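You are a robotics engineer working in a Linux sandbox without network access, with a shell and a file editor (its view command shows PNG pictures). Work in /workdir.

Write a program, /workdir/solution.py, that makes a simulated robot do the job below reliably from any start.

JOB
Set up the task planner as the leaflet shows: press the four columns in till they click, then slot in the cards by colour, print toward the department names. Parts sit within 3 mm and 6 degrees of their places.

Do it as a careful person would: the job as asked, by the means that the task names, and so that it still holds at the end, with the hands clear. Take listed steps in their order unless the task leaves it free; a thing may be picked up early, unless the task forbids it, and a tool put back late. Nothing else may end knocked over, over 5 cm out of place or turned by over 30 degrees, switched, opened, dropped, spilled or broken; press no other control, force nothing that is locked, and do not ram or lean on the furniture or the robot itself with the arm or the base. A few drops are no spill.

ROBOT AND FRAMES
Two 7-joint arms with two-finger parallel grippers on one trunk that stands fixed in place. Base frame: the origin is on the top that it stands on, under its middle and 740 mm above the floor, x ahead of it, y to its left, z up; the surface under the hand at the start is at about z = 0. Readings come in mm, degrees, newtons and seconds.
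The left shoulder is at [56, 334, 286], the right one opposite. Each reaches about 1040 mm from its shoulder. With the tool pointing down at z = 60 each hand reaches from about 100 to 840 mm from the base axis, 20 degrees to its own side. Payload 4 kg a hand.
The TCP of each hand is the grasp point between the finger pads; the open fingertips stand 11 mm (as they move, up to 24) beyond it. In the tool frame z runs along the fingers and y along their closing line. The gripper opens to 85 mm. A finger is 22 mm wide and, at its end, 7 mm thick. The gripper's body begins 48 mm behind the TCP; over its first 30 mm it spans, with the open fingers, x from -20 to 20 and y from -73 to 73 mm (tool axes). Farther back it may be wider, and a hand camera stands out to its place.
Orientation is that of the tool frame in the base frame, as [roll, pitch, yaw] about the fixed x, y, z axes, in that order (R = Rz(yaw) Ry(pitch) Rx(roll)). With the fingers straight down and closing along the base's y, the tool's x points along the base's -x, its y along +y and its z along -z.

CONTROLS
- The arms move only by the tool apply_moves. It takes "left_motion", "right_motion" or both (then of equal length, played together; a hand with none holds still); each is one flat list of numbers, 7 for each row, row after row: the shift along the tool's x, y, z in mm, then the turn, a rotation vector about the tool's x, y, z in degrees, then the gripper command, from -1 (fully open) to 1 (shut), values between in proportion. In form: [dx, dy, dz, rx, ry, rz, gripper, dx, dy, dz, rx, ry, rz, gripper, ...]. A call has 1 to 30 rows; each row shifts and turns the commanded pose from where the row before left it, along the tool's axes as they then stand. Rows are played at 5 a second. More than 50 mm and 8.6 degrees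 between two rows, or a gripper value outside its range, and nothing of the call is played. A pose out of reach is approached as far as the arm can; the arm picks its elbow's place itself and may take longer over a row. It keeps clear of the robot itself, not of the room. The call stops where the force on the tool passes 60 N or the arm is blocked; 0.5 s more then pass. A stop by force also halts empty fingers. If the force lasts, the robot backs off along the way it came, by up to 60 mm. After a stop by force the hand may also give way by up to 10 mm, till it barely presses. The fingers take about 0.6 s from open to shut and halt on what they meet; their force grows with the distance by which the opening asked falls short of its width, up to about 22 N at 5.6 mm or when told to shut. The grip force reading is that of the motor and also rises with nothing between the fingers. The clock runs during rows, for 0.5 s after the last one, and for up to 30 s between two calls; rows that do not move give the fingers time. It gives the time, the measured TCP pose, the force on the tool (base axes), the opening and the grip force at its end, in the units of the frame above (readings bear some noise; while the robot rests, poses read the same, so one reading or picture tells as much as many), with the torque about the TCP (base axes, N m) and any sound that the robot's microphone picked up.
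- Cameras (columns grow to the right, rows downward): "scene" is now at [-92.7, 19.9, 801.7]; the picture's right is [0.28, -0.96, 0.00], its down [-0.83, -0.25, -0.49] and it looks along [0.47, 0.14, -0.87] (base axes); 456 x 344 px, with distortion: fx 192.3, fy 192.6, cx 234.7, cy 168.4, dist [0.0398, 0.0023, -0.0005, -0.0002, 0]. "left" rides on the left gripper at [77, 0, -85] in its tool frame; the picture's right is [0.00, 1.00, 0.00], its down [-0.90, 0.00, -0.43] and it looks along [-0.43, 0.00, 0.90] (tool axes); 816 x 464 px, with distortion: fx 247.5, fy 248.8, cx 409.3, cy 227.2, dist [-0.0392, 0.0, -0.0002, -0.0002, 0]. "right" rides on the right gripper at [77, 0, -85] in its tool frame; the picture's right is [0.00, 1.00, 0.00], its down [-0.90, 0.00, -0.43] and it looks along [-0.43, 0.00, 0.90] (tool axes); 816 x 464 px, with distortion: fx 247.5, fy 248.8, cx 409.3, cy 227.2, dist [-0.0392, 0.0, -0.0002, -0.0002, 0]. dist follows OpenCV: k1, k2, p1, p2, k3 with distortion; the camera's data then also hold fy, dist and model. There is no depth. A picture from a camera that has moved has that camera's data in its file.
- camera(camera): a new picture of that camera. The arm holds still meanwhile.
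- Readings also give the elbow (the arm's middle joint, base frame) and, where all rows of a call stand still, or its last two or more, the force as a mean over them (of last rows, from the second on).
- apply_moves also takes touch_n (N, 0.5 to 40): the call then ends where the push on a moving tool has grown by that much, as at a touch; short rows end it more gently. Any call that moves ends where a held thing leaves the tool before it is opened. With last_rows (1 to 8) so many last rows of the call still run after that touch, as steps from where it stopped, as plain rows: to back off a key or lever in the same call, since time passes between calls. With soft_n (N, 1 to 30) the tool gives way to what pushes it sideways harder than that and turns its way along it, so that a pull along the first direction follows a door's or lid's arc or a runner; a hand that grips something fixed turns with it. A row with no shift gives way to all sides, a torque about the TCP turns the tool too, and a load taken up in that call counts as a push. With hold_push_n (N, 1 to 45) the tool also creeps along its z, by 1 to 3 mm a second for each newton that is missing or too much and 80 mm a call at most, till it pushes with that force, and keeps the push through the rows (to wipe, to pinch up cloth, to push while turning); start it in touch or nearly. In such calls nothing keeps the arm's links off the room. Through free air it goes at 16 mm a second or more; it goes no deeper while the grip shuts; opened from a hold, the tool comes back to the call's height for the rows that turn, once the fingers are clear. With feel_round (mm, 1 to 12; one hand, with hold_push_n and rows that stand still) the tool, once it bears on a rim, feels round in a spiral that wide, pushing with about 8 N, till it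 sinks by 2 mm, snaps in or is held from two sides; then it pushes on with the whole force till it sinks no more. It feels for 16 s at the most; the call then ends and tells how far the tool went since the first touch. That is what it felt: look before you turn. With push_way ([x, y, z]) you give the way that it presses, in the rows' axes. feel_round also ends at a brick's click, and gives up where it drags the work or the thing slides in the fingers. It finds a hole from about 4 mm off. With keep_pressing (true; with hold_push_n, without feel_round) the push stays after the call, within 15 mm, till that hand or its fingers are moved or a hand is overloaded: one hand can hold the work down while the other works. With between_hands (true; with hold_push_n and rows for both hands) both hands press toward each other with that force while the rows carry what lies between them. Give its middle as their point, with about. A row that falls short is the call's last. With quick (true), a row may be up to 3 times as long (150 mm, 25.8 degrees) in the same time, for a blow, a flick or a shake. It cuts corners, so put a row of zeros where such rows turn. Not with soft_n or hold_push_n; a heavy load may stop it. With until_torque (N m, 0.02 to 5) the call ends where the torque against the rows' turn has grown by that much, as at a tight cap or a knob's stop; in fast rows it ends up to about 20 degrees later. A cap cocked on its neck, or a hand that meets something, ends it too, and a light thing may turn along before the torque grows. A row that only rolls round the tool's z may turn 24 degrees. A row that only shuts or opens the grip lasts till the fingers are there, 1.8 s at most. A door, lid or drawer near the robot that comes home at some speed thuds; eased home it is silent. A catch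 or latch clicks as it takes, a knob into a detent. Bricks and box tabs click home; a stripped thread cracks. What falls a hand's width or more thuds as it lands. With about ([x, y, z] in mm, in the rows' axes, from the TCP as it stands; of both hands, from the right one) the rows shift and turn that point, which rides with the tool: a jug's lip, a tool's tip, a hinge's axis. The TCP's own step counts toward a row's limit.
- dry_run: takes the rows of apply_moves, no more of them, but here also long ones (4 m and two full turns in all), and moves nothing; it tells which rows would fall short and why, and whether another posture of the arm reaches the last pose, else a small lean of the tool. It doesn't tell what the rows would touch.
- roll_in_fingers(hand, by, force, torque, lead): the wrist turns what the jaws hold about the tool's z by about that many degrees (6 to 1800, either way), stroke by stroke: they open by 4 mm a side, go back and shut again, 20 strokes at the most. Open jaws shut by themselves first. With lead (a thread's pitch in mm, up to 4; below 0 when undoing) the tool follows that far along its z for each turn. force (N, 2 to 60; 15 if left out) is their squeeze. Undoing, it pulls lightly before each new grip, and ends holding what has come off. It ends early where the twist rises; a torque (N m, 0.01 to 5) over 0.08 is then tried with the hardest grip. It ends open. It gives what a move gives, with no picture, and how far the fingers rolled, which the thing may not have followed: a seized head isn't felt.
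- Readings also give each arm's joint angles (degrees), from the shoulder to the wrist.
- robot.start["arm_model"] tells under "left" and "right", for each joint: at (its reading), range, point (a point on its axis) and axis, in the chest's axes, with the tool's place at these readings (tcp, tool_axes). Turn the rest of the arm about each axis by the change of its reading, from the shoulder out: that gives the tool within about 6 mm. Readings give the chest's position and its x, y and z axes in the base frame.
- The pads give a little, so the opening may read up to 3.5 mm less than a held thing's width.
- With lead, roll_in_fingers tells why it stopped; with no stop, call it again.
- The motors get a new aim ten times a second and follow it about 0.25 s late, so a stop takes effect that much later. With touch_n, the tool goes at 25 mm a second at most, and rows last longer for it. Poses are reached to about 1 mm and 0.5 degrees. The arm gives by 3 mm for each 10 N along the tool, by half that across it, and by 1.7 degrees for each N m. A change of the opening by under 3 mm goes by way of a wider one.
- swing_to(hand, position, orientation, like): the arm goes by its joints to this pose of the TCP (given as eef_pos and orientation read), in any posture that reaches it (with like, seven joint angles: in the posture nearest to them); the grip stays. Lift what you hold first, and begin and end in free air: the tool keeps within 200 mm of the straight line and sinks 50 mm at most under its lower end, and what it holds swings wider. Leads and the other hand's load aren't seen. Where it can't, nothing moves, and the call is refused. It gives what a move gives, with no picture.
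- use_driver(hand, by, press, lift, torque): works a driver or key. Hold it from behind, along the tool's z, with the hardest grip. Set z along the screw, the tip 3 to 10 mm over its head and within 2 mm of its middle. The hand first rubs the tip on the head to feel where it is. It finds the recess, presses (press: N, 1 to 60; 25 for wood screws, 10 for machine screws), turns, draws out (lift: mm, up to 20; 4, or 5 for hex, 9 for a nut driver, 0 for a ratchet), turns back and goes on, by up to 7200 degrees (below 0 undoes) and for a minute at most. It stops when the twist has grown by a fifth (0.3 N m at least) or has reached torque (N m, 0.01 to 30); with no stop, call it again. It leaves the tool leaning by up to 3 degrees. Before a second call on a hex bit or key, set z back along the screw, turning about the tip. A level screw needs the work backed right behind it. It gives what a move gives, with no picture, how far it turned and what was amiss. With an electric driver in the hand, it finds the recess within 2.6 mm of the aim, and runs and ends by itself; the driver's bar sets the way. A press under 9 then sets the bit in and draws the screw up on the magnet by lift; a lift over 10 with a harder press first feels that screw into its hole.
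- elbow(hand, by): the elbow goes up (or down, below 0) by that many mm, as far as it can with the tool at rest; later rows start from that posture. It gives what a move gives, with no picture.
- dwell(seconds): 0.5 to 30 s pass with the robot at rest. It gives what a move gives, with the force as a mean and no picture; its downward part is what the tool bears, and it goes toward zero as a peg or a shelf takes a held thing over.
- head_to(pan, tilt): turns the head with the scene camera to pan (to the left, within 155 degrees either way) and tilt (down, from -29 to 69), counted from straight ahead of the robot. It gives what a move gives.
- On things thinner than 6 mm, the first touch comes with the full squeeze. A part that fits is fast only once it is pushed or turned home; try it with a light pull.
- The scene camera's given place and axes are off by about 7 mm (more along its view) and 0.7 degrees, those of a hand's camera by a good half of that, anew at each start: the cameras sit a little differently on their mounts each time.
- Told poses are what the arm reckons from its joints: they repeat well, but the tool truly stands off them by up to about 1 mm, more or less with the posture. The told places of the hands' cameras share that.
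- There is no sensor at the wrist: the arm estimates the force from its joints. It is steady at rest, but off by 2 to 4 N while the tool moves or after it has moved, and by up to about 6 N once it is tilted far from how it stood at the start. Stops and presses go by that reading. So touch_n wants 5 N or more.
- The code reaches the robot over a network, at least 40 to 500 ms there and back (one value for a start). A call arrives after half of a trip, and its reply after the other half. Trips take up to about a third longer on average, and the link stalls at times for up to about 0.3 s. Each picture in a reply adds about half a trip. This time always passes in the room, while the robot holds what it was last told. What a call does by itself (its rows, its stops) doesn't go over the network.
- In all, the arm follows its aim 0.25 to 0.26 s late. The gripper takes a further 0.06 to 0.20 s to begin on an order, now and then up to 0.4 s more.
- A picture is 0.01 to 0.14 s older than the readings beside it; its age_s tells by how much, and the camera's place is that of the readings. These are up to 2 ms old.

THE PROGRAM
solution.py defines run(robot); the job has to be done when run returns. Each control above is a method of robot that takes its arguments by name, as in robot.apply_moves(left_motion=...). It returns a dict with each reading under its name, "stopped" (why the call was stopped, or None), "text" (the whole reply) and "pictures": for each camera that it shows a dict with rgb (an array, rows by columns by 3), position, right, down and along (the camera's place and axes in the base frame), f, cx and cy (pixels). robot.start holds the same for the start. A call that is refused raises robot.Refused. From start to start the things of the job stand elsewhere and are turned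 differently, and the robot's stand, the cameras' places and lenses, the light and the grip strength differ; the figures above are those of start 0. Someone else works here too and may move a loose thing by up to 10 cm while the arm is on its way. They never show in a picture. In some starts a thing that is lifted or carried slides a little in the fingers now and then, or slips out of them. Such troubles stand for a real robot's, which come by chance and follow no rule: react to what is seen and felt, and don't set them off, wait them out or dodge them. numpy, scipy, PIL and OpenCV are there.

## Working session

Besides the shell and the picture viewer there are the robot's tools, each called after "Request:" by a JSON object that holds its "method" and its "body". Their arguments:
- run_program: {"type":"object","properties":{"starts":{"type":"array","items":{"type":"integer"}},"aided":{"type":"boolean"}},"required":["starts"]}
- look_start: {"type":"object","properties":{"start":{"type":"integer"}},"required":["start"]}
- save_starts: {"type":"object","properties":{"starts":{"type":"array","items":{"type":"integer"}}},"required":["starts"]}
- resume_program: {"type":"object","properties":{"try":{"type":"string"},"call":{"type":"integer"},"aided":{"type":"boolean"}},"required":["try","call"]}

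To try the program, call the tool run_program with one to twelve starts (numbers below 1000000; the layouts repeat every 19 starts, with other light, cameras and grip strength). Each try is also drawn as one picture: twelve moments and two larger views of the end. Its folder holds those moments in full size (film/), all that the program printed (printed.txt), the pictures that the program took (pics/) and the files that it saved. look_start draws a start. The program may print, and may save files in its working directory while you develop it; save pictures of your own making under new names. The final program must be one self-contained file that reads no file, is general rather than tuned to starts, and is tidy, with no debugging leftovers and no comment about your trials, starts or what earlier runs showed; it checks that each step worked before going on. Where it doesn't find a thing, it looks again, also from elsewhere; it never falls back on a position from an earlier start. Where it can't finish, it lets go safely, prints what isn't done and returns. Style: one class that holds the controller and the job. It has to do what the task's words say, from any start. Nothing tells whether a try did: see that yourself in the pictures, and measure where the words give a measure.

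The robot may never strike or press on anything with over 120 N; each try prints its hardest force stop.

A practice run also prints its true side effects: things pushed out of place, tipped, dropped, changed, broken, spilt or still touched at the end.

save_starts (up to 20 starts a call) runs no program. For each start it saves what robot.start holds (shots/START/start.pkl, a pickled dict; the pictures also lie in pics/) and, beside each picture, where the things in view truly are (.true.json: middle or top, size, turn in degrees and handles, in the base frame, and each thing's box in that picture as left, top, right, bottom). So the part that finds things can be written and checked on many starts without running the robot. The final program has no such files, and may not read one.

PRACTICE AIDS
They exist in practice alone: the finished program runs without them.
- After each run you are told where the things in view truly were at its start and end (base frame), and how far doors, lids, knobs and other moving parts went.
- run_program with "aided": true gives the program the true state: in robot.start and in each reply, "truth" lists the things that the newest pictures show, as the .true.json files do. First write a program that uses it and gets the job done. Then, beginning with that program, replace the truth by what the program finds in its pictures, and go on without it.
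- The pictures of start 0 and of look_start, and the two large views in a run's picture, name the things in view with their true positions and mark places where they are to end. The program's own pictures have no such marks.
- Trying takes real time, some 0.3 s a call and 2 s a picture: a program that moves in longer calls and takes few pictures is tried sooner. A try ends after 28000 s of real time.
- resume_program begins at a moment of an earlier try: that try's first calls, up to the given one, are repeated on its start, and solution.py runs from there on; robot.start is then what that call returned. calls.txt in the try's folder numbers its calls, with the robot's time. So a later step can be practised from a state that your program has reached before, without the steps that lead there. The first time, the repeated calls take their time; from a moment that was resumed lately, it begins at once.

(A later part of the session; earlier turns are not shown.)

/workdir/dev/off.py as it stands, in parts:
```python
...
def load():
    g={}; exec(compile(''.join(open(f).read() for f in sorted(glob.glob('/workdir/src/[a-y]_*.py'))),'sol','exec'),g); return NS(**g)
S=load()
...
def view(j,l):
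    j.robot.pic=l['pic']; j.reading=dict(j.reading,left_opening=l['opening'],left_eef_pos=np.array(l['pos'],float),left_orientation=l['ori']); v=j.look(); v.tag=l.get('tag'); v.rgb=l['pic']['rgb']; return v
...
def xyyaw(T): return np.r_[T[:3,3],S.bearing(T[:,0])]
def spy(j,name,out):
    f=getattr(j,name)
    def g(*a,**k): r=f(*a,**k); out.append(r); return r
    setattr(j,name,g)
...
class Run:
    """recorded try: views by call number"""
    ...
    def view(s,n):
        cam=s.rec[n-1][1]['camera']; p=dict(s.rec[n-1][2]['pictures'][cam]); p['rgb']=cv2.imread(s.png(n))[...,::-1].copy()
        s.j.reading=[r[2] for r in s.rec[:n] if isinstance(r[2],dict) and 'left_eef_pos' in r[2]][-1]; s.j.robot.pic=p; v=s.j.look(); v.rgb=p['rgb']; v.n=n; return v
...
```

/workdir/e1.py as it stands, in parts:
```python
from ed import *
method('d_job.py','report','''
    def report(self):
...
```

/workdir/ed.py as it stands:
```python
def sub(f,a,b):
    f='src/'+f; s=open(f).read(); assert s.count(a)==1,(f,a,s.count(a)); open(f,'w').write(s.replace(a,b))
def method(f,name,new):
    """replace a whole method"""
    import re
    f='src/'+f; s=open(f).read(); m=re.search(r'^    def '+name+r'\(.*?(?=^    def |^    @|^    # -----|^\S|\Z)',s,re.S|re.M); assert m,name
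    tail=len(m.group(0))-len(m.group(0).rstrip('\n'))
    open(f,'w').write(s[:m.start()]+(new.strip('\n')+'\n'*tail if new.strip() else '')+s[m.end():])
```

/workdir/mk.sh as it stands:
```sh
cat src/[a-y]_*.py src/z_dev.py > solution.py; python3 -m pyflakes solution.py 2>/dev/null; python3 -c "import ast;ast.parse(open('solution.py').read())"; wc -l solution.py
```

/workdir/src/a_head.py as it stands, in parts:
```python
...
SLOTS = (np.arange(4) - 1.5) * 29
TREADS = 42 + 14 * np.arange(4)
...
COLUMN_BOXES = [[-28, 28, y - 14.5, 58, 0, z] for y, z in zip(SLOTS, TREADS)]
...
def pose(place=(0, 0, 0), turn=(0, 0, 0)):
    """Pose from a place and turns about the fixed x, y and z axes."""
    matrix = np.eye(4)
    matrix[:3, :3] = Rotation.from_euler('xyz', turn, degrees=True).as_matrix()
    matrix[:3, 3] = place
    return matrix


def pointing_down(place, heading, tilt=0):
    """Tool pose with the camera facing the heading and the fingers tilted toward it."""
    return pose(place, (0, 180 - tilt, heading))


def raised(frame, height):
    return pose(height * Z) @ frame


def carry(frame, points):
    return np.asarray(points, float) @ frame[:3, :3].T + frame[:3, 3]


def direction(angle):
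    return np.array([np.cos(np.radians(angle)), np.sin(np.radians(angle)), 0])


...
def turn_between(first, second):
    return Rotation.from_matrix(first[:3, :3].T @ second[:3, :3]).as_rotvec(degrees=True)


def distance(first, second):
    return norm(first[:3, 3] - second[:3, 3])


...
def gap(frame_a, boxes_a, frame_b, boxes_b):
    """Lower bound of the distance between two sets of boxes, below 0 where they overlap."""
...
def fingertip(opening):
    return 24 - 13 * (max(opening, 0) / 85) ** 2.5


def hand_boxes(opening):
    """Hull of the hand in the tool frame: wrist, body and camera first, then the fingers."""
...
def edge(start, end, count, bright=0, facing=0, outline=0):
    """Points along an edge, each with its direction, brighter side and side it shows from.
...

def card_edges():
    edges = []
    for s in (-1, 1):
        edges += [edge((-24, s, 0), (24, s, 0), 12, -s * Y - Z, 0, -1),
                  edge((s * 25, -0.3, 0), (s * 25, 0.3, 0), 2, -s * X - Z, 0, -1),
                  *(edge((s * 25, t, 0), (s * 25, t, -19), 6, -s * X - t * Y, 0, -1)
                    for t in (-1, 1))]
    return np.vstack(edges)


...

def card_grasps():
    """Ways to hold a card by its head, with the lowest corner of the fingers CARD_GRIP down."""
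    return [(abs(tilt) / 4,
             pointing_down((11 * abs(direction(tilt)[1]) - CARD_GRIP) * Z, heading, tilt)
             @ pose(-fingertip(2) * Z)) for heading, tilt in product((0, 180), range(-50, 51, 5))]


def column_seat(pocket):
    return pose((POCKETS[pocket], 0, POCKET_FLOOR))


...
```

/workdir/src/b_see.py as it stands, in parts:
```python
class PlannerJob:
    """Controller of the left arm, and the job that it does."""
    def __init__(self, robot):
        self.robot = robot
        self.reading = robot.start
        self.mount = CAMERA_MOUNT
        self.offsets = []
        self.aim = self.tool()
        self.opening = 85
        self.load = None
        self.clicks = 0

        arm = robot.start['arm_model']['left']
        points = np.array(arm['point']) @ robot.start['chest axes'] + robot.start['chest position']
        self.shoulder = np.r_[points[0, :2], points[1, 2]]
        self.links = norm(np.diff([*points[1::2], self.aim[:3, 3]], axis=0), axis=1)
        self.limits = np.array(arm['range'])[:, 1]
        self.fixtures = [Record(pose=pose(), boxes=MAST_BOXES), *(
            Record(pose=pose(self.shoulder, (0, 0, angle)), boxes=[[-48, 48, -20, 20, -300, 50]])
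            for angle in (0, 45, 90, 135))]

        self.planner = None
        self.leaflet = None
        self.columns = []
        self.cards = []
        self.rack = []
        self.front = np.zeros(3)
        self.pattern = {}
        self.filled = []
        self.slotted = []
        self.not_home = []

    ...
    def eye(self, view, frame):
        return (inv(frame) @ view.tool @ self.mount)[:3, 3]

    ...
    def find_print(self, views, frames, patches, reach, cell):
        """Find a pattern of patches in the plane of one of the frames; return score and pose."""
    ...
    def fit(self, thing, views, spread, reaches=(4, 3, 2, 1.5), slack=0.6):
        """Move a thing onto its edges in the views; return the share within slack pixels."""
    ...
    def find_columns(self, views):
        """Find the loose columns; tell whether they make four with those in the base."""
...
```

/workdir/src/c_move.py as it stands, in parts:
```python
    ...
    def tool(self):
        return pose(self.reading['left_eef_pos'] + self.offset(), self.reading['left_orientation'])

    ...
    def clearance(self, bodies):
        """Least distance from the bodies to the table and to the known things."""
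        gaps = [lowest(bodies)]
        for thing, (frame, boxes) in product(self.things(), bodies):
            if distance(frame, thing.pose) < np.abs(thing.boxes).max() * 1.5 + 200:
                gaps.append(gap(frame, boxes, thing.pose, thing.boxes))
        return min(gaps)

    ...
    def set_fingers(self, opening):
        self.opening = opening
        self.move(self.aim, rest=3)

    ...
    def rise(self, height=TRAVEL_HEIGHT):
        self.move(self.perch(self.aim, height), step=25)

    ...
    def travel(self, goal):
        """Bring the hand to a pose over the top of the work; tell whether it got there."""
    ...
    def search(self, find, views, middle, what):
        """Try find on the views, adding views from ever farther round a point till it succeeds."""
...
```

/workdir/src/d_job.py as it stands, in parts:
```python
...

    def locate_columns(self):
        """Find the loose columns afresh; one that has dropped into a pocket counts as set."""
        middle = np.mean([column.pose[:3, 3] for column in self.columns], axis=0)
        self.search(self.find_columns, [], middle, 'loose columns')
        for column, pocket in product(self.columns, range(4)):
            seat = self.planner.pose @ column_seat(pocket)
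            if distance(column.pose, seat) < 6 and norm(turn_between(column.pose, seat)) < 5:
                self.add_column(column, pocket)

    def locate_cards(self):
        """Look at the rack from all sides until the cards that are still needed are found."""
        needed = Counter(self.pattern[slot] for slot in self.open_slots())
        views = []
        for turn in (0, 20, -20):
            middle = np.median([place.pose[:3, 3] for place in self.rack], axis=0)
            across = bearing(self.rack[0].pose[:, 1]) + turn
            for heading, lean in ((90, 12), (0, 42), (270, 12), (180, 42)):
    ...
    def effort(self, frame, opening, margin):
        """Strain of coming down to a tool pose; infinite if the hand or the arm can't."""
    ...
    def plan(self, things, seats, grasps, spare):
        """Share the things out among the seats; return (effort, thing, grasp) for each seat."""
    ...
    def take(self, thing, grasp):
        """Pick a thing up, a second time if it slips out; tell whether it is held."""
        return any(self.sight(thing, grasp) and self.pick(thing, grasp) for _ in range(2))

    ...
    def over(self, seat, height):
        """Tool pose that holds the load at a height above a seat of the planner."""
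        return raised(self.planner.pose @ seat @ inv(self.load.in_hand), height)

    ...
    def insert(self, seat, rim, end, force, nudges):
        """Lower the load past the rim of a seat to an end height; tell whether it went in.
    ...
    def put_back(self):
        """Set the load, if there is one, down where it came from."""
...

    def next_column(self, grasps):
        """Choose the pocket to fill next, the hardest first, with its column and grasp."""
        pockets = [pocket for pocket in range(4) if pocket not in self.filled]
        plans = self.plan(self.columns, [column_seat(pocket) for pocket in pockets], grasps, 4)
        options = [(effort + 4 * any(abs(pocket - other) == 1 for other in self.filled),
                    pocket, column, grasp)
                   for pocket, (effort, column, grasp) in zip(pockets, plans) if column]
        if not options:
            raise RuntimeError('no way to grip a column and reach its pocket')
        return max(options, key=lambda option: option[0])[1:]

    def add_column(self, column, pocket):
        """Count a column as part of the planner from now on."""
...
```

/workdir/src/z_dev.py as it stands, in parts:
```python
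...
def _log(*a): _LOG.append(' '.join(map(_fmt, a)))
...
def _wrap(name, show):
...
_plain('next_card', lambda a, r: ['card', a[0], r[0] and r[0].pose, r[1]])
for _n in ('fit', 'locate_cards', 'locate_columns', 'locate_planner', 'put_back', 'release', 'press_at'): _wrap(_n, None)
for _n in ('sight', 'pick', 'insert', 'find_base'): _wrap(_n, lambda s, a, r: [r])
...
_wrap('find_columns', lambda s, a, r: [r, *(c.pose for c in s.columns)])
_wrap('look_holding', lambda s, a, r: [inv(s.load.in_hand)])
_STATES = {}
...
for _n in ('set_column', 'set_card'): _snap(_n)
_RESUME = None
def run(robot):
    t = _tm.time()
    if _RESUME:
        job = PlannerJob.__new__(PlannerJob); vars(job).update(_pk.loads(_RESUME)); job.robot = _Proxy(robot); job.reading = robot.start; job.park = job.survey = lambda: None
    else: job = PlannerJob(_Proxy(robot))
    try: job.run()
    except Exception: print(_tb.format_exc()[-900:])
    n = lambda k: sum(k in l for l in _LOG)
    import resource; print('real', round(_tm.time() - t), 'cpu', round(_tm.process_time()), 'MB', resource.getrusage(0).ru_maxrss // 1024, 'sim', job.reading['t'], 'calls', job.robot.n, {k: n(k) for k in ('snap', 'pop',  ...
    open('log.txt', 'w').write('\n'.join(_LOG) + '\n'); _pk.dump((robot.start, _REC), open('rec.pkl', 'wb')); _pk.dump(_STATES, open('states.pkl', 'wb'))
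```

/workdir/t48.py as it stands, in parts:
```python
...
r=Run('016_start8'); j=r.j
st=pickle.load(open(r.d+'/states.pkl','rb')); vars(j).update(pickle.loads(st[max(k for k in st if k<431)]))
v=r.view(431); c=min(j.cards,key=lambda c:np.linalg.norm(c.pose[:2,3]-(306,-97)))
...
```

```bash
cd /workdir; cat dev/off.py; for r in 014_start0 014_start4 015_start13 015_start4 015_start5 016_start12 016_start14 016_start6 016_start9 017_start16 017_start19 017_start36; do echo == $r; grep '^#' runs/$r/log.txt | grep -B4 'left the tool' | cut -c1-90; done
```

```text
"""offline helpers"""
import pickle, numpy as np, cv2, time, glob, json, sys
from types import SimpleNamespace as NS
np.set_printoptions(suppress=True,precision=2,linewidth=200)
def load():
    g={}; exec(compile(''.join(open(f).read() for f in sorted(glob.glob('/workdir/src/[a-y]_*.py'))),'sol','exec'),g); return NS(**g)
S=load()
class Fake:
    def __init__(s,start): s.start=start
    def camera(s,camera): return {'pictures':{'left':s.pic}}
def job(i):
    st=pickle.load(open(f'/workdir/shots/{i%19}/start.pkl','rb')); return S.PlannerJob(Fake(st))
def view(j,l):
    j.robot.pic=l['pic']; j.reading=dict(j.reading,left_opening=l['opening'],left_eef_pos=np.array(l['pos'],float),left_orientation=l['ori']); v=j.look(); v.tag=l.get('tag'); v.rgb=l['pic']['rgb']; return v
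def data(i):
    d=pickle.load(open(f'/workdir/data/s{i}.pkl','rb')); j=job(i); return j,[view(j,l) for l in d['log']],d['truth']
def xyyaw(T): return np.r_[T[:3,3],S.bearing(T[:,0])]
def spy(j,name,out):
    f=getattr(j,name)
    def g(*a,**k): r=f(*a,**k); out.append(r); return r
    setattr(j,name,g)
def draw(j,v,things,sc=2,key='grey',reach=1.5):
    g=v.grey if key=='grey' else 90*S.strength(v.chroma,key).clip(0)*v.grey/v.white; g=(255*(g.clip(0,255)/255)**.6) if key=='grey' else (g*4+100).clip(0,255)
    im=cv2.cvtColor(g.astype(np.uint8),cv2.COLOR_GRAY2BGR); im[...,2]=np.where(v.free<.95,np.minimum(im[...,2].astype(int)+50,255),im[...,2])
    im=cv2.resize(im,None,fx=sc,fy=sc,interpolation=cv2.INTER_CUBIC)
    for t in things:
        m=j.match_edges(v,t,reach)
        for u in j.pixels(v,t.pose,t.edges[j.visible(v,t,t.edges[:,:3]),:3]): cv2.circle(im,tuple(np.round((u+.5)*sc-.5).astype(int).tolist()),1,(255,0,0),-1)
        for u in j.pixels(v,t.pose,m.points): cv2.circle(im,tuple(np.round((u+.5)*sc-.5).astype(int).tolist()),1,(0,255,0),-1)
    return im[::-1,::-1].copy()
import re,os
def run_dir(n): return sorted(glob.glob(f'/workdir/runs/{int(n):03d}_*'))[0] if str(n).isdigit() else '/workdir/runs/'+n
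class Run:
    """recorded try: views by call number"""
    def __init__(s,n):
        s.d=run_dir(n); s.start,s.rec=pickle.load(open(s.d+'/rec.pkl','rb')); s.log=open(s.d+'/log.txt').read().split('\n'); s.j=S.PlannerJob(Fake(s.start))
        s.cams=[i+1 for i,r in enumerate(s.rec) if r[0]=='camera']
        m=[l for l in s.log if l.startswith('< calibrate True')]
        if m:
            a=[np.array(x.split(),float) for x in re.findall(r'\[([^\]]*)\]',m[-1])]; s.j.mount=S.CAMERA_MOUNT@S.pose(a[0][:3],a[0][3:])
            s.j.planner=NS(pose=S.pose(a[1][:3],a[1][3:]),boxes=list(S.BASE_BOXES),edges=S.base_edges(),colour='grey')
        m=[l for l in s.log if l.startswith('< find_leaflet True')]
        if m: a=np.array(re.findall(r'\[([^\]]*)\]',m[-1])[0].split(),float); s.j.leaflet=NS(pose=S.pose(a[:3],a[3:]),boxes=[S.LEAFLET_BOX])
    def png(s,n): return sorted((f for f in glob.glob(f'{s.d}/pics/*.png') if '/000_' not in f),key=lambda f:int(os.path.basename(f).split('_')[0]))[s.cams.index(n)-len(s.cams)]
    def view(s,n):
        cam=s.rec[n-1][1]['camera']; p=dict(s.rec[n-1][2]['pictures'][cam]); p['rgb']=cv2.imread(s.png(n))[...,::-1].copy()
        s.j.reading=[r[2] for r in s.rec[:n] if isinstance(r[2],dict) and 'left_eef_pos' in r[2]][-1]; s.j.robot.pic=p; v=s.j.look(); v.rgb=p['rgb']; v.n=n; return v
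    def line(s,n): return next(i for i,l in enumerate(s.log) if l.startswith(f'#{n} '))
    def cams_between(s,a,b): return [n for n in s.cams if a<s.line(n)<b]
    def find(s,t): return [i for i,l in enumerate(s.log) if l.startswith(t)]
== 014_start0
#475 camera 
#476 apply 4  t 1094.80 [ 362.3 -157.2   96.2] F [-0.9 -0.9  0.3] o 18.00   
#477 apply 7 8 t 1097.00 [ 362.9 -156.7   70.6] F [-0.8 -1.   2.1] o 18.00   
#478 apply 4  t 1098.90 [ 362.6 -156.8   70.7] F [-1.2 -1.   2. ] o 2.20   
#479 apply 7  t 1101.40 [ 363.  -157.   120.1] F [-1.4 -1.   1.7] o 0.00   STOP stopped in
== 014_start4
#283 apply 4  t 642.50 [370.7 209.2  97.8] F [0.7 0.1 0.4] o 18.20   
#284 apply 2  t 643.60 [370.1 210.2  97.8] F [-0.4 -0.1  1.5] o 18.20   
#285 apply 7 8 t 645.60 [370.2 209.8  72.1] F [-0.5  0.2 -0.9] o 18.20   
#286 apply 4  t 647.40 [370.6 209.8  72.2] F [ 1.3  0.8 -0.8] o 2.00   
#287 apply 7  t 649.60 [370.5 210.8 117.3] F [-1.5 -1.2 -0.2] o 0.00   STOP stopped in row
== 015_start13
#136 apply 2  t 287.40 [301.1 312.2  92.3] F [-1.4  0.1 -2.1] o 56.00   
#137 apply 20 14 t 291.60 [301.1 312.   71.2] F [-1.3 -0.6  0. ] o 56.00  HEARD snap STOP 
#138 apply 4  t 293.30 [301.5 313.3  71.4] F [-1.4  1.1  0.8] o 59.60  HEARD pop 
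#139 apply 4  t 294.70 [301.7 313.  101.8] F [-2.7  0.  -1.4] o 59.60   
#140 apply 4  t 297.30 [301.5 313.  101.7] F [-2.7  0.8 -0.1] o 0.00   STOP stopped in row
== 015_start4
#340 apply 4  t 734.10 [280.9 300.2  98.1] F [-0.4  1.   0.4] o 18.20   
#341 apply 2  t 735.20 [281.8 299.5  97.9] F [-0.3 -0.1 -0.1] o 18.20   
#342 apply 7 8 t 737.20 [282.1 299.5  72.8] F [-0.5 -0.5 -1. ] o 18.20   
#343 apply 4  t 739.10 [282.  299.5  72.9] F [-0.3 -1.3 -0.5] o 2.00   
#344 apply 7  t 741.10 [282.3 300.5 113.6] F [0.4 0.2 0.1] o 0.00   STOP stopped in row 7 
== 015_start5
#411 apply 7 8 t 897.60 [309.3 -42.1  70. ] F [-1.4 -0.9 -1.2] o 17.90   
#412 apply 4  t 899.50 [309.3 -42.2  70.2] F [-0.6 -0.1 -0.7] o 2.10   
#413 apply 7  t 901.70 [309.3 -42.3 120.5] F [-0.3  0.  -2.7] o 2.10   
#414 apply 4  t 903.30 [309.  -42.3 198.3] F [ 1.7 -0.7 -1.8] o 0.00   
#415 swing 0  t 904.30 [309.1 -42.6 198.1] F [ 0.5 -0.6 -1.3] o 0.00 J [ 48  26 -13  95   
== 016_start12
#340 apply 4  t 837.80 [ 282.4 -154.5   95.8] F [-0.8 -0.3  0.3] o 17.90   
#341 apply 2  t 839.20 [ 281.5 -154.9   96.1] F [-0.4 -0.7 -0.4] o 17.90   
#342 apply 7 8 t 841.70 [ 281.6 -154.1   71. ] F [-1.1 -1.7 -0.8] o 17.90   
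#343 apply 4  t 843.90 [ 281.8 -154.3   71.4] F [-1.6 -1.6 -0.3] o 2.00   
#344 apply 7  t 846.20 [ 281.3 -155.1  109.6] F [ 0.8 -0.3  0.5] o 0.00   STOP stopped in 
== 016_start14
#245 apply 20 14 t 701.20 [390.   18.6  71.2] F [-0.7  1.5  0.8] o 55.90  HEARD snap STOP 
#246 apply 4  t 703.00 [390.   16.9  71.1] F [-0.2 -0.7  0. ] o 59.70   
#247 apply 4  t 704.50 [390.2  17.6 101.2] F [-1.4 -0.9 -1.8] o 59.70   
#248 apply 4  t 707.00 [389.8  17.5 103.2] F [-3.4  1.5  3.4] o 0.00   
#249 apply 3  t 708.20 [389.7  16.1 118.2] F [-0.3  0.1  0.1] o 0.00   STOP stopped in row
== 016_start6
#178 apply 7 8 t 403.20 [ 220.5 -119.4   70.1] F [ 0.2 -1.   2.6] o 17.90   
#179 apply 4  t 405.20 [ 221.1 -120.6   70.2] F [0.4 1.2 0.6] o 2.10   
#180 apply 7  t 407.30 [ 220.8 -120.4  120.3] F [ 1.4 -0.1  0.7] o 2.10   
#181 apply 4  t 408.80 [ 220.2 -119.5  198.3] F [ 2.1 -1.  -0.5] o 2.10   
#182 swing 0  t 413.80 [172.1  67.3 264.4] F [ 1.6 -1.3 -0.1] o 0.00 J [ 65   0  -1 115   
== 016_start9
#138 apply 20 14 t 333.20 [279.  241.3  71. ] F [-0.9  0.8 -0.1] o 56.00  HEARD snap STOP 
#139 apply 4  t 335.20 [278.7 242.8  70.9] F [-0.7  1.2 -1. ] o 59.50  HEARD pop 
#140 apply 4  t 336.70 [279.7 242.5 101.4] F [-0.7 -0.1 -0.8] o 59.50   
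#141 apply 4  t 340.30 [279.5 242.8 102.3] F [0.1 0.2 2.4] o 0.00   
#142 apply 3  t 341.50 [278.7 242.5 116.8] F [-0.7 -0.7 -0.2] o 0.00   STOP stopped in row
== 017_start16
#114 apply 12 8 t 241.60 [458.3 536.7  66.2] F [ 0.  -2.5  2.1] o 72.30   
#115 apply 4  t 243.30 [458.4 536.9  66.5] F [-0.2 -3.   1.8] o 56.10   
#116 apply 7  t 245.30 [457.7 536.4 117. ] F [ 0.2 -1.5  1.4] o 56.10   
#117 apply 4  t 246.70 [457.5 536.3 201.3] F [ 0.8 -0.9  0.5] o 56.10   
#118 swing 0  t 252.30 [428.3 277.2 204.5] F [-0.2 -1.8  1.1] o 0.00 J [  8  17  -2 107   
== 017_start19
#521 apply 4  t 1170.80 [337.  -77.8  98.5] F [-0.5 -2.6 -0.7] o 17.90   
#522 apply 7 8 t 1173.00 [336.6 -77.5  72.7] F [-1.2 -3.8 -0.5] o 17.90   
#523 apply 4  t 1175.00 [336.6 -77.5  72.8] F [-1.2 -3.4 -0.6] o 1.90   
#524 apply 7  t 1177.10 [336.9 -77.9 123.2] F [-1.4 -2.5 -1.2] o 0.00   
#525 apply 2  t 1178.10 [337.1 -78.1 123.1] F [-0.6 -1.2 -0.7] o 0.00   STOP stopped in ro
== 017_start36
#80 apply 3  t 164.80 [406.  436.5 115.9] F [ 0.1 -1.1  0.4] o 72.00   
#81 apply 2  t 165.80 [405.7 437.6 114.7] F [-0.1 -1.8 -0.9] o 71.70   
#82 apply 12 8 t 168.80 [404.8 437.4  70.7] F [-0.2 -0.8  0.1] o 71.70   
#83 apply 4  t 170.70 [404.7 437.4  71. ] F [ 0.4 -0.8 -0.6] o 56.00   
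#84 apply 7  t 173.00 [405.3 437.3 119.9] F [-0.4 -0.7 -1.3] o 0.00   STOP stopped in row 
```

```bash
cd /workdir; python3 t38.py 014_start0 014_start1 014_start2 014_start3 014_start4 015_start13 015_start15 015_start4 015_start5 016_start10 016_start12 016_start14 016_start6 016_start7 016_start8 016_start9 017_start11 017_start18 017_start19 017_start20 017_start21 017_start22 017_start24 017_start33 017_start36 2>&1 | cut -c1-330; grep '^#182 ' runs/016_start6/log.txt
```

```text
014_start0 16 2s(11s)[-1, -1, 7]r0 1a(4s)[0, 0, 4]r0 2s(11s)[-1, -1, 4]r0 LOST@0(2s)
014_start1 15 
014_start2 17 LOST@0(2s) 2s(10s)[1, -1, 4]r1 2s(10s)[0, 0, 3]r0 LOST@0(2s) 1a(4s)[0, 0, 7]r1
014_start3 15 0a(2s)[1, 0, 3]r0
014_start4 24 2s(10s)[0, -1, 5]r0 LOST@0(2s) 3s(8s)[4, 0, 6]r1 3s(14s)[3, 0, 9]r0 24s(31s)[-4, 0, 2]r2 0a(2s)[-3, 0, 2]r2 0a(2s)[-4, -1, 3]r3 16s(32s)[-2, 0, 2]r2
015_start13 15 
015_start15 15 
015_start4 16 LOST@0(2s) 2s(9s)[0, 0, 6]r19
015_start5 15 2s(8s)[0, 1, 6]r0 LOST@1(4s)
016_start10 15 
016_start12 16 LOST@0(2s) 2s(8s)[-2, 0, 7]r1 2s(9s)[0, 0, 5]r0
016_start14 15 
016_start6 15 LOST@2(9s) 2s(12s)[0, 0, 9]r1 7a(19s)[0, 0, 3]r0 0a(2s)[0, 1, 14]r0 9a(25s)[0, 0, 3]r0
016_start7 15 
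016_start8 15 1a(3s)[0, -1, 6]r0 3s(13s)[0, 0, 7]r1 1a(3s)[0, 0, 3]r0
016_start9 15 
017_start11 15 
017_start18 15 5a(11s)[0, 0, 3]r1 2s(6s)[-1, 0, 3]r1 5a(11s)[-1, 1, 5]r1
017_start19 16 2s(10s)[1, 0, 5]r1 2s(12s)[1, 0, 7]r0 LOST@0(2s)
017_start20 15 2s(10s)[0, 1, 5]r0 3s(11s)[0, 1, 6]r1
017_start21 15 1a(3s)[0, 0, 5]r0 0a(2s)[0, 0, 4]r0
017_start22 15 
017_start24 15 
017_start33 15 2s(7s)[-1, 0, 3]r0
017_start36 15 2s(7s)[0, 0, 5]r0 5a(17s)[1, 0, 3]r0
#182 swing 0  t 413.80 [172.1  67.3 264.4] F [ 1.6 -1.3 -0.1] o 0.00 J [ 65   0  -1 115   0  65 -56] HEARD thud STOP stopped (left hand): the held thing left the tool; the commanded pose is now the measured one
```

```bash
cd /workdir; cp -r src src_v17; cat ed.py; cat > t50.py <<'E'
import sys; sys.path.insert(0,'dev')
from off import *
from itertools import product
r=Run('017_start16'); j=r.j
st=pickle.load(open(r.d+'/states.pkl','rb')); k=max(st); vars(j).update(pickle.loads(st[k])); 
cams=[n for n in r.cams if n>=126]; print(k,cams)
V=[r.view(n) for n in cams]
def patches(side):
    return [(-100*(side<0)-16*(side>0),100*(side>0)+16*(side<0),-74,74,0.7),*((*sorted((0,side*z)),y-14.5,58,1) for y,z in zip(S.SLOTS,S.TREADS))]
def edges():
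    c=[(-58,0),*((y+s*14.5,z) for y,z in zip(S.SLOTS,S.TREADS) for s in (-1,1)),(58,0),(-58,0)]
    return np.vstack([S.edge((x,*a),(x,*b),int(np.hypot(*np.subtract(a,b))/4)) for x in (-28,28) for a,b in zip(c,c[1:])]+[S.edge((-28,*a),(28,*a),8) for a in c[1:]])
for n in (1,2,3,4,6,9,13):
    views=V[:n]; j.find_columns(views)
    for side in (-1,1):
        t=time.time()
        sc,f=j.find_print(views,[S.pose((350,350,59),(0,0,yaw)) for yaw in range(0,360,10)],patches(side),(250,250),4)
        col=NS(pose=f@S.pose((0,0,-28),(0,90*side,0)),colour='grey',boxes=S.COLUMN_BOXES,edges=edges(),width=58)
        sh=j.fit(col,views,(3,6,6,4,3,3),(8,5,3,2,1.5),1)
        print(n,side,round(sc,2),xyyaw(f),round(sh,2),col.pose[:3,3],col.pose[:3,0],round(time.time()-t,1))
E
python3 t50.py
```

```text
def sub(f,a,b):
    f='src/'+f; s=open(f).read(); assert s.count(a)==1,(f,a,s.count(a)); open(f,'w').write(s.replace(a,b))
def method(f,name,new):
    """replace a whole method"""
    import re
    f='src/'+f; s=open(f).read(); m=re.search(r'^    def '+name+r'\(.*?(?=^    def |^    @|^    # -----|^\S|\Z)',s,re.S|re.M); assert m,name
    tail=len(m.group(0))-len(m.group(0).rstrip('\n'))
    open(f,'w').write(s[:m.start()]+(new.strip('\n')+'\n'*tail if new.strip() else '')+s[m.end():])
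105 [126, 129, 132, 135, 138, 141, 144, 147, 150, 153, 156, 159, 162, 165]
1 -1 0.69 [ 243.96  590.79   59.   -110.  ] 0.07 [242.92 591.63  31.22] [ 0.01 -0.    1.  ] 0.1
1 1 0.69 [271.77 593.51  59.   120.  ] 0.17 [272.35 594.28  30.84] [-0. -0. -1.] 0.1
2 -1 0.68 [161.13 547.3   59.   -70.  ] 0.06 [159.63 549.15  31.33] [-0. -0.  1.] 0.2
2 1 0.74 [187.91 577.14  59.   160.  ] 0.05 [186.62 580.01  31.22] [ 0.01 -0.01 -1.  ] 0.2
3 -1 0.67 [ 381.87  310.2    59.   -130.  ] 0.32 [383.57 307.33  31.16] [0.02 0.05 1.  ] 0.2
3 1 0.72 [433.57 301.67  59.   110.  ] 0.8 [427.54 302.77  34.25] [-0.01 -0.   -1.  ] 0.2
4 -1 0.67 [ 381.87  310.2    59.   -130.  ] 0.41 [383.52 307.98  31.84] [0.01 0.06 1.  ] 0.4
4 1 0.72 [421.82 299.71  59.   100.  ] 0.81 [427.56 302.74  34.62] [-0. -0. -1.] 0.4
6 -1 0.7 [ 381.87  310.2    59.   -130.  ] 0.35 [383.76 307.14  31.19] [0.02 0.04 1.  ] 0.5
6 1 0.75 [429.81 300.3   59.   110.  ] 0.84 [427.55 302.95  35.24] [-0.01 -0.   -1.  ] 0.6
9 -1 0.72 [ 381.87  310.2    59.   -130.  ] 0.36 [385.1  306.58  31.74] [0.02 0.04 1.  ] 0.9
9 1 0.79 [421.82 299.71  59.   100.  ] 0.84 [427.54 302.98  35.28] [-0. -0. -1.] 0.9
13 -1 0.72 [ 381.87  310.2    59.   -130.  ] 0.32 [384.6  307.6   32.62] [0.01 0.05 1.  ] 1.2
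13 1 0.81 [421.82 299.71  59.   100.  ] 0.86 [427.41 303.19  35.31] [-0. -0. -1.] 1.2
```

```bash
cd /workdir; python3 - <<'E'
from ed import *
sub('a_head.py','from itertools import product','from itertools import pairwise, product')
sub('a_head.py','''def card_edges():
''','''def fallen_column(frame):
    """A column that lies on its side, to be held between its third riser and its high end."""
    steps = [(y + s * 14.5, z) for y, z in zip(SLOTS, TREADS) for s in (-1, 1)]
    edges = []
    for first, last in pairwise(np.array([(-58, 0), *steps, (58, 0), (-58, 0)])):
        edges += [edge((-28, *first), (28, *first), 8), *(
            edge((x, *first), (x, *last), int(norm(last - first) / 4)) for x in (-28, 28))]
    return Record(pose=frame, colour='grey', boxes=COLUMN_BOXES, edges=np.vstack(edges), width=58)


def profile_print(side):
    """Patches that draw the outline of a fallen column, with its steps toward one side."""
    steps = [(*sorted((0, side * z)), y - 14.5, 58) for y, z in zip(SLOTS, TREADS)]
    return [(42 * side - 54, 42 * side + 54, -70, 70, 0),
            *((*np.add(step, (-line, line) * 2), line > 0) for line in (4, -4) for step in steps)]


def card_edges():
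''')
sub('a_head.py','''def card_grasps():
''','''def fallen_grasps(column):
    """Ways to hold a fallen column that let the hand turn it upright."""
    up = np.sign(column.pose[2, 0])
    return [(abs(tilt - 50) / 4,
             pointing_down((4 * up, 29, TREADS[1] + 2 + 11 * direction(tilt)[1]), 90 - 90 * facing,
                           -up * facing * tilt) @ pose(-fingertip(58) * Z))
            for facing, tilt in product((1, -1), range(35, 66, 10))]


def card_grasps():
''')
sub('b_see.py','''        self.columns = []
        self.cards = []
        self.rack''','''        self.columns = []
        self.fallen = None
        self.cards = []
        self.rack''')
open('src/b_see.py','a').write('''
    def find_fallen(self, views):
        """Find a column that lies on its side by the outline of its steps."""
        outlines = [Record(**vars(view) | {'grey': 8 * cv2.morphologyEx(
            view.grey, cv2.MORPH_GRADIENT, np.ones((3, 3))).clip(0, 12)}) for view in views]
        x, y = np.mean([view.tool[:2, 3] for view in views], axis=0)
        guesses, best = [], 0.6
        for side, yaw in product((-1, 1), range(0, 360, 8)):
            score, frame = self.find_print(outlines, [pose((x, y, 59), (0, 0, yaw))],
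                                           profile_print(side), (360, 360), 4)
            guesses.append((score, frame @ pose(-28 * Z, (0, 90 * side, 0))))
        for _, frame in sorted(guesses, key=lambda guess: -guess[0])[:8]:
            column = fallen_column(frame)
            share = self.fit(column, views, (3, 6, 6, 4, 3, 3), (8, 5, 3, 2, 1.5), slack=1)
            if share > best:
                best, self.fallen = share, column
        return self.fallen is not None

    def account_for_columns(self, views):
        """Tell whether all columns are found, be it that one of them has fallen over."""
        self.fallen = None
        return self.find_columns(views) or (len(views) > 2 and self.find_fallen(views))
''')
method('d_job.py','locate_columns','''
    def locate_columns(self):
        """Find the loose columns afresh; one that has dropped into a pocket counts as set."""
        middle = np.mean([column.pose[:3, 3] for column in self.columns], axis=0)
        for _ in range(4):
            self.search(self.account_for_columns, [], middle, 'loose columns')
            if not self.fallen:
                break
            self.stand_up(self.fallen)
        else:
            raise RuntimeError('a fallen column could not be stood up')
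        for column, pocket in product(self.columns, range(4)):
            seat = self.planner.pose @ column_seat(pocket)
            if distance(column.pose, seat) < 6 and norm(turn_between(column.pose, seat)) < 5:
                self.add_column(column, pocket)
''')
sub('d_job.py','''    def next_column(self, grasps):
''','''    def stand_up(self, column):
        """Pick up a fallen column, turn it upright and set it down nearby."""
        x, y, _ = carry(column.pose, 35 * Z)
        spots = [pose((x + dx, y + dy, 8), (0, 0, yaw)) for dx, dy, yaw in product(
            (0, -40, 40), (0, -40, 40), range(0, 360, 60))]
        spots = [spot for spot in spots if self.clearance([(spot, COLUMN_BOXES)]) > 7][:18]
        plans = self.plan([column], inv(self.planner.pose) @ np.reshape(spots, (-1, 4, 4)),
                          fallen_grasps(column), 8)
        for spot, (_, thing, grasp) in zip(spots, plans):
            if thing and self.take(column, grasp):
                column.pose = spot
                self.put_back()

    def next_column(self, grasps):
''')
E
cat > t50.py <<'E'
import sys; sys.path.insert(0,'dev')
from off import *
r=Run(sys.argv[1]); j=r.j
st=pickle.load(open(r.d+'/states.pkl','rb')); k=max(st); vars(j).update(pickle.loads(st[k])); 
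cams=[n for n in r.cams if n>=int(sys.argv[2])]; print(k,cams)
V=[r.view(n) for n in cams]
fp=[]; spy(j,'find_print',fp); ft=[]; spy(j,'fit',ft)
for n in (3,4,6,9):
    fp.clear(); t=time.time()
    ok=j.account_for_columns(V[:n])
    print(n,ok,len(j.columns),j.fallen and j.fallen.pose[:3,3],np.round(ft[-8:],2),round(time.time()-t,1))
    print('   ',' '.join(f'{s:.2f}{xyyaw(f)[[0,1,3]].round().astype(int).tolist()}' for s,f in sorted(fp,key=lambda g:-g[0])[:6]))
c=j.fallen
for cost,g in S.fallen_grasps(c): print(cost,(c.pose@g)[:3,3],(c.pose@g)[:3,2],g[:3,2],round(S.gap(g,S.hand_boxes(72),np.eye(4),S.COLUMN_BOXES),1),round(j.effort(c.pose@g,72,3),1))
E
python3 t50.py 017_start16 126
```

```text
105 [126, 129, 132, 135, 138, 141, 144, 147, 150, 153, 156, 159, 162, 165]
3 True 1 [427.6  302.88  34.2 ] [0.8  0.24 0.31 0.21 0.1  0.8  0.32 0.29] 1.7
    0.62[427, 304, 104] 0.52[-1, 563, 0] 0.50[329, 667, -88] 0.48[59, 621, 88] 0.47[57, 545, -24] 0.47[431, 305, 112]
4 True 1 [427.6  302.78  34.63] [0.81 0.14 0.22 0.2  0.82 0.29 0.27 0.34] 2.2
    0.56[426, 306, 104] 0.46[62, 615, -112] 0.45[1, 566, 0] 0.45[75, 672, 88] 0.45[432, 309, 112] 0.45[428, 363, 80]
6 True 1 [427.52 302.95  35.24] [0.84 0.84 0.29 0.28 0.09 0.27 0.1  0.3 ] 3.2
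    0.63[427, 305, 104] 0.49[431, 309, 112] 0.46[428, 361, 80] 0.45[301, 183, 176] 0.43[109, 644, -88] 0.43[300, 188, -176]
9 True 1 [427.55 302.99  35.27] [0.84 0.84 0.33 0.16 0.28 0.09 0.16 0.16] 5.2
    0.64[426, 305, 104] 0.51[431, 308, 112] 0.49[427, 363, 80] 0.44[49, 684, 88] 0.42[236, 163, -120] 0.42[477, 756, 96]
3.75 [378.07 372.08  50.13] [ 0.22 -0.79 -0.57] [ 0.57  0.   -0.82] 4.9 2.2
1.25 [378.26 371.45  52.67] [ 0.19 -0.68 -0.71] [ 0.71  0.   -0.71] 4.5 1.8
1.25 [378.62 370.2   54.8 ] [ 0.15 -0.55 -0.82] [ 0.82  0.   -0.57] 4.1 1.5
3.75 [379.14 368.37  56.46] [ 0.11 -0.41 -0.91] [ 0.91  0.   -0.42] 3.5 0.8
3.75 [378.07 372.08  50.13] [ 0.22 -0.79 -0.57] [ 0.57 -0.   -0.82] 4.9 0.6
1.25 [378.26 371.45  52.67] [ 0.19 -0.68 -0.71] [ 0.71 -0.   -0.71] 4.5 0.0
1.25 [378.62 370.2   54.8 ] [ 0.15 -0.55 -0.82] [ 0.82 -0.   -0.57] 4.1 0.0
3.75 [379.14 368.37  56.46] [ 0.11 -0.41 -0.91] [ 0.91 -0.   -0.42] 3.5 0.0
```

```bash
cd /workdir; cat mk.sh; cat up.py | head -30; cat > rs.py <<'E'
"""build solution.py that resumes from a saved state: rs.py run state [extra python run before the job]"""
import sys,pickle,glob
st=pickle.load(open(f'runs/{sys.argv[1]}/states.pkl','rb'))[int(sys.argv[2])]
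s=''.join(open(f).read() for f in sorted(glob.glob('src/[a-z]_*.py')))
s=s.replace('_RESUME = None','_RESUME = '+repr(st))
extra=open(sys.argv[3]).read() if len(sys.argv)>3 else 'pass'
s=s.replace("    try: job.run()","    job.aim = job.tool(); job.opening = job.reading['left_opening']; job.fallen = None\n    try: exec("+repr(extra)+", globals() | {'job': job}); job.run()")
open('solution.py','w').write(s)
E
cat > x1.py <<'E'
job.open_slots = lambda: []
E
python3 - <<'E'
from ed import *
sub('z_dev.py',"'release', 'press_at')","'release', 'press_at', 'stand_up')")
sub('z_dev.py',"_wrap('look_holding'","_wrap('find_fallen', lambda s, a, r: [r, s.fallen and s.fallen.pose])\n_wrap('look_holding'")
E
python3 rs.py 017_start16 105 x1.py; python3 -c "import solution"
```

```text
cat src/[a-y]_*.py src/z_dev.py > solution.py; python3 -m pyflakes solution.py 2>/dev/null; python3 -c "import ast;ast.parse(open('solution.py').read())"; wc -l solution.py
import cv2,sys,numpy as np
# up.py out scale rot file[:x0,y0,x1,y1] ...
out,sc,rot=sys.argv[1],float(sys.argv[2]),int(sys.argv[3]); ims=[]
cols=int(sys.argv[4])
for a in sys.argv[5:]:
    f,*b=a.split(':'); im=cv2.imread(f)
    if b: x0,y0,x1,y1=map(int,b[0].split(',')); im=im[y0:y1,x0:x1]
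    if rot: im=im[::-1,::-1]
    ims.append(cv2.resize(im,None,fx=sc,fy=sc,interpolation=cv2.INTER_CUBIC))
H=max(i.shape[0] for i in ims);W=max(i.shape[1] for i in ims)
ims=[np.pad(i,((0,H-i.shape[0]),(0,W-i.shape[1]),(0,0))) for i in ims]
while len(ims)%cols: ims.append(ims[0]*0)
cv2.imwrite(out,np.vstack([np.hstack(ims[i:i+cols]) for i in range(0,len(ims),cols)]))
```

Request:
{"method": "resume_program", "body": {"try": "017_start16", "call": 118, "aided": true}}

```text
start 16: the program ran to its end; ended at 252 s after 0 calls; force stops 0; side effects: none; picture: runs/018_start16/film.png
truly, at the start (base frame, mm): planner base middle [331.0, 114.0, 8.0], turned -8.0 degrees; red planner card middle [299.0, -176.0, 36.0], turned -88.0 degrees; yellow planner card middle [235.0, -248.0, 36.0], turned -88.0 degrees; blue planner card middle [363.0, -105.0, 36.0], turned -88.0 degrees; green planner card middle [268.0, -247.0, 36.0], turned -88.0 degrees; red planner card middle [231.0, -108.0, 36.0], turned -88.0 degrees; red planner card middle [332.0, -175.0, 36.0], turned -88.0 degrees; green planner card middle [367.0, -244.0, 36.0], turned -88.0 degrees; yellow planner card middle [264.0, -107.0, 36.0], turned -88.0 degrees; yellow planner card middle [301.0, -246.0, 36.0], turned -88.0 degrees; blue planner card middle [233.0, -178.0, 36.0], turned -88.0 degrees; green planner card middle [365.0, -175.0, 36.0], turned -88.0 degrees; green planner card middle [297.0, -106.0, 36.0], turned -88.0 degrees; blue planner card middle [334.0, -245.0, 36.0], turned -88.0 degrees; yellow planner card middle [266.0, -177.0, 36.0], turned -88.0 degrees; red planner card middle [330.0, -105.0, 36.0], turned -88.0 degrees
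truly, at the end (base frame, mm): planner base middle [331.0, 114.0, 8.0], turned -8.0 degrees; red planner card middle [299.0, -176.0, 36.0], turned -88.0 degrees; yellow planner card middle [235.0, -248.0, 36.0], turned -88.0 degrees; blue planner card middle [363.0, -105.0, 36.0], turned -88.0 degrees; green planner card middle [268.0, -247.0, 36.0], turned -88.0 degrees; red planner card middle [231.0, -108.0, 36.0], turned -88.0 degrees; red planner card middle [332.0, -175.0, 36.0], turned -88.0 degrees; green planner card middle [367.0, -244.0, 36.0], turned -88.0 degrees; yellow planner card middle [264.0, -107.0, 36.0], turned -88.0 degrees; yellow planner card middle [301.0, -246.0, 36.0], turned -88.0 degrees; blue planner card middle [233.0, -178.0, 36.0], turned -88.0 degrees; green planner card middle [365.0, -175.0, 36.0], turned -88.0 degrees; green planner card middle [297.0, -106.0, 36.0], turned -88.0 degrees; blue planner card middle [334.0, -245.0, 36.0], turned -88.0 degrees; yellow planner card middle [266.0, -177.0, 36.0], turned -88.0 degrees; red planner card middle [330.0, -105.0, 36.0], turned -88.0 degrees
Traceback (most recent call last):
  File "solution.py", line 1395, in run
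    try: exec('job.open_slots = lambda: []\n', globals() | {'job': job}); job.run()
                                                                          ~~~~~~~^^
  File "solution.py", line 1310, in run
    self.assemble()
    ~~~~~~~~~~~~~^^
  File "solution.py", line 1284, in assemble
    self.set_column()
    ~~~~~~~~~~~~~~~^^
  File "solution.py", line 1384, in g
    _STATES[self.robot.n] = _pk.dumps({k: v for k, v in vars(self).items() if k not in ('robot', 'reading')}); _log('STATE', self.robot.n)
                            ~~~~~~~~~^^^^^^^^^^^^^^^^^^^^^^^^^^^^^^^^^^^^^^^^^^^^^^^^^^^^^^^^^^^^^^^^^^^^^^^^
AttributeError: Can't get local object 'run.<locals>.<lambda>'

real 0 cpu 0 MB 94 sim 252.3 calls 0 {}
```

```bash
cd /workdir; cat > x1.py <<'E'
PlannerJob.open_slots = lambda self: []
E
python3 rs.py 017_start16 105 x1.py; python3 -c "import solution"
```

```text
(no output)
```

Request:
{"method": "resume_program", "body": {"try": "017_start16", "call": 118, "aided": true}}

```text
start 16: the program ran to its end; ended at 257 s after 0 calls; force stops 0; side effects: planner column1 is still touched; picture: runs/019_start16/film.png
truly, at the start (base frame, mm): planner base middle [331.0, 114.0, 8.0], turned -8.0 degrees; red planner card middle [299.0, -176.0, 36.0], turned -88.0 degrees; yellow planner card middle [235.0, -248.0, 36.0], turned -88.0 degrees; blue planner card middle [363.0, -105.0, 36.0], turned -88.0 degrees; green planner card middle [268.0, -247.0, 36.0], turned -88.0 degrees; red planner card middle [231.0, -108.0, 36.0], turned -88.0 degrees; red planner card middle [332.0, -175.0, 36.0], turned -88.0 degrees; green planner card middle [367.0, -244.0, 36.0], turned -88.0 degrees; yellow planner card middle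 [264.0, -107.0, 36.0], turned -88.0 degrees; yellow planner card middle [301.0, -246.0, 36.0], turned -88.0 degrees; blue planner card middle [233.0, -178.0, 36.0], turned -88.0 degrees; green planner card middle [365.0, -175.0, 36.0], turned -88.0 degrees; green planner card middle [297.0, -106.0, 36.0], turned -88.0 degrees; blue planner card middle [334.0, -245.0, 36.0], turned -88.0 degrees; yellow planner card middle [266.0, -177.0, 36.0], turned -88.0 degrees; red planner card middle [330.0, -105.0, 36.0], turned -88.0 degrees
truly, at the end (base frame, mm): planner base middle [331.0, 114.0, 8.0], turned -8.0 degrees; red planner card middle [299.0, -176.0, 36.0], turned -88.0 degrees; yellow planner card middle [235.0, -248.0, 36.0], turned -88.0 degrees; blue planner card middle [363.0, -105.0, 36.0], turned -88.0 degrees; green planner card middle [268.0, -247.0, 36.0], turned -88.0 degrees; red planner card middle [231.0, -108.0, 36.0], turned -88.0 degrees; red planner card middle [332.0, -175.0, 36.0], turned -88.0 degrees; green planner card middle [367.0, -244.0, 36.0], turned -88.0 degrees; yellow planner card middle [264.0, -107.0, 36.0], turned -88.0 degrees; yellow planner card middle [301.0, -246.0, 36.0], turned -88.0 degrees; blue planner card middle [233.0, -178.0, 36.0], turned -88.0 degrees; green planner card middle [365.0, -175.0, 36.0], turned -88.0 degrees; green planner card middle [297.0, -106.0, 36.0], turned -88.0 degrees; blue planner card middle [334.0, -245.0, 36.0], turned -88.0 degrees; yellow planner card middle [266.0, -177.0, 36.0], turned -88.0 degrees; red planner card middle [330.0, -105.0, 36.0], turned -88.0 degrees
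Traceback (most recent call last):
  File "solution.py", line 1395, in run
    try: exec('PlannerJob.open_slots = lambda self: []\n', globals() | {'job': job}); job.run()
                                                                                      ~~~~~~~^^
  File "solution.py", line 1310, in run
    self.assemble()
    ~~~~~~~~~~~~~^^
  File "solution.py", line 1284, in assemble
    self.set_column()
    ~~~~~~~~~~~~~~~^^
  File "solution.py", line 1384, in g
    _STATES[self.robot.n] = _pk.dumps({k: v for k, v in vars(self).items() if k not in ('robot', 'reading')}); _log('STATE', self.robot.n)
                            ~~~~~~~~~^^^^^^^^^^^^^^^^^^^^^^^^^^^^^^^^^^^^^^^^^^^^^^^^^^^^^^^^^^^^^^^^^^^^^^^^
AttributeError: Can't get local object 'run.<locals>.<lambda>'

real 0 cpu 0 MB 94 sim 256.8 calls 0 {}
```

```bash
cd /workdir; python3 - <<'E'
from ed import *
sub('z_dev.py',"job.park = job.survey = lambda: None","PlannerJob.park = PlannerJob.survey = lambda self: None")
E
cat > x2.py <<'E'
PlannerJob.open_slots = lambda self: []
_ins = PlannerJob.insert; _n = [0]
_rng = np.random.default_rng(int(job.reading['t'] * 10))
def _drop(self, seat, *a):
    _n[0] += 1
    if _n[0] % 2 == 0 or _n[0] > 8: return _ins(self, seat, *a)
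    src, dst = self.load.thing.pose[:3, 3], (self.planner.pose @ seat)[:3, 3]
    for _ in range(200):
        p = src + _rng.uniform(0, .8) * (dst - src) + np.r_[_rng.normal(0, 25, 2), 0]; p[2] = 75
        up = pose(p, (0, 0, _rng.uniform(0, 360)))
        goal = up @ pose(turn=(0, _rng.choice([-50, 50]), 0)) @ inv(self.load.in_hand)
        if self.effort(goal, 60, 10) < 8 and self.clearance([(raised(up, -65), [[-70, 70, -70, 70, 0, 80]])]) > 5: break
    self.travel(goal); _log('DROP', goal @ self.load.in_hand); self.load = None; self.set_fingers(80); self.rise(); self.set_fingers(0)
    return False
PlannerJob.insert = _drop
E
grep STATE runs/017_start24/log.txt | head -2; grep STATE runs/017_start33/log.txt | head -1;  python3 rs.py 017_start24 $(grep STATE runs/017_start24/log.txt | head -1 | cut -d' ' -f2) x2.py; python3 -c "import solution"
```

```text
STATE 51
STATE 83
STATE 53
```

Request:
{"method": "resume_program", "body": {"try": "017_start24", "call": 51}}

```text
start 24: the program ran to its end; ended at 120 s after 2 calls; force stops 0; side effects: none; picture: runs/020_start24/film.png
truly, at the start (base frame, mm): planner base middle [348.0, 168.0, 8.0], turned -96.0 degrees; red planner card middle [251.0, -118.0, 36.0], turned -84.0 degrees; yellow planner card middle [193.0, -194.0, 36.0], turned -84.0 degrees; blue planner card middle [310.0, -42.0, 36.0], turned -84.0 degrees; green planner card middle [225.0, -191.0, 36.0], turned -84.0 degrees; red planner card middle [179.0, -55.0, 36.0], turned -84.0 degrees; red planner card middle [284.0, -115.0, 36.0], turned -84.0 degrees; green planner card middle [324.0, -181.0, 36.0], turned -84.0 degrees; yellow planner card middle [212.0, -52.0, 36.0], turned -84.0 degrees; yellow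 planner card middle [258.0, -188.0, 36.0], turned -84.0 degrees; blue planner card middle [186.0, -125.0, 36.0], turned -84.0 degrees; green planner card middle [317.0, -112.0, 36.0], turned -84.0 degrees; green planner card middle [244.0, -48.0, 36.0], turned -84.0 degrees; blue planner card middle [291.0, -184.0, 36.0], turned -84.0 degrees; yellow planner card middle [219.0, -121.0, 36.0], turned -84.0 degrees; red planner card middle [277.0, -45.0, 36.0], turned -84.0 degrees
truly, at the end (base frame, mm): planner base middle [348.0, 168.0, 8.0], turned -96.0 degrees; red planner card middle [251.0, -118.0, 36.0], turned -84.0 degrees; yellow planner card middle [193.0, -194.0, 36.0], turned -84.0 degrees; blue planner card middle [310.0, -42.0, 36.0], turned -84.0 degrees; green planner card middle [225.0, -191.0, 36.0], turned -84.0 degrees; red planner card middle [179.0, -55.0, 36.0], turned -84.0 degrees; red planner card middle [284.0, -115.0, 36.0], turned -84.0 degrees; green planner card middle [324.0, -181.0, 36.0], turned -84.0 degrees; yellow planner card middle [212.0, -52.0, 36.0], turned -84.0 degrees; yellow planner card middle [258.0, -188.0, 36.0], turned -84.0 degrees; blue planner card middle [186.0, -125.0, 36.0], turned -84.0 degrees; green planner card middle [317.0, -112.0, 36.0], turned -84.0 degrees; green planner card middle [244.0, -48.0, 36.0], turned -84.0 degrees; blue planner card middle [291.0, -184.0, 36.0], turned -84.0 degrees; yellow planner card middle [219.0, -121.0, 36.0], turned -84.0 degrees; red planner card middle [277.0, -45.0, 36.0], turned -84.0 degrees
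Stopped: -1.0070588235294116 is not a number from -1 to 1
in run
    self.rise(220)
    ~~~~~~~~~^^^^^
  File "solution.py", line 850, in rise
    self.move(self.perch(self.aim, height), step=25)
    ~~~~~~~~~^^^^^^^^^^^^^^^^^^^^^^^^^^^^^^^^^^^^^^^
  File "solution.py", line 1358, in _move
    r = _mv(self, goal, step, rest, touch)
  File "solution.py", line 823, in move
    self.note(self.robot.apply_moves(
              ~~~~~~~~~~~~~~~~~~~~~~^
        left_motion=np.ravel(rows[first:first + 30]).tolist(), **guard))
        ^^^^^^^^^^^^^^^^^^^^^^^^^^^^^^^^^^^^^^^^^^^^^^^^^^^^^^^^^^^^^^^
  File "solution.py", line 1336, in f
    try: r = getattr(s.r, name)(**k)
             ~~~~~~~~~~~~~~~~~~^^^^^
           ~~~~~~~~~~~~^^
Refused: -1.0070588235294116 is not a number from -1 to 1

real 3 cpu 3 MB 98 sim 117.3 calls 2 {'REFUSED': 2}
```

```bash
cd /workdir; sed -i "s/ job.opening = job.reading\['left_opening'\];//" rs.py;  python3 rs.py 017_start24 51 x2.py; python3 -c "import solution"
```

```text
(no output)
```

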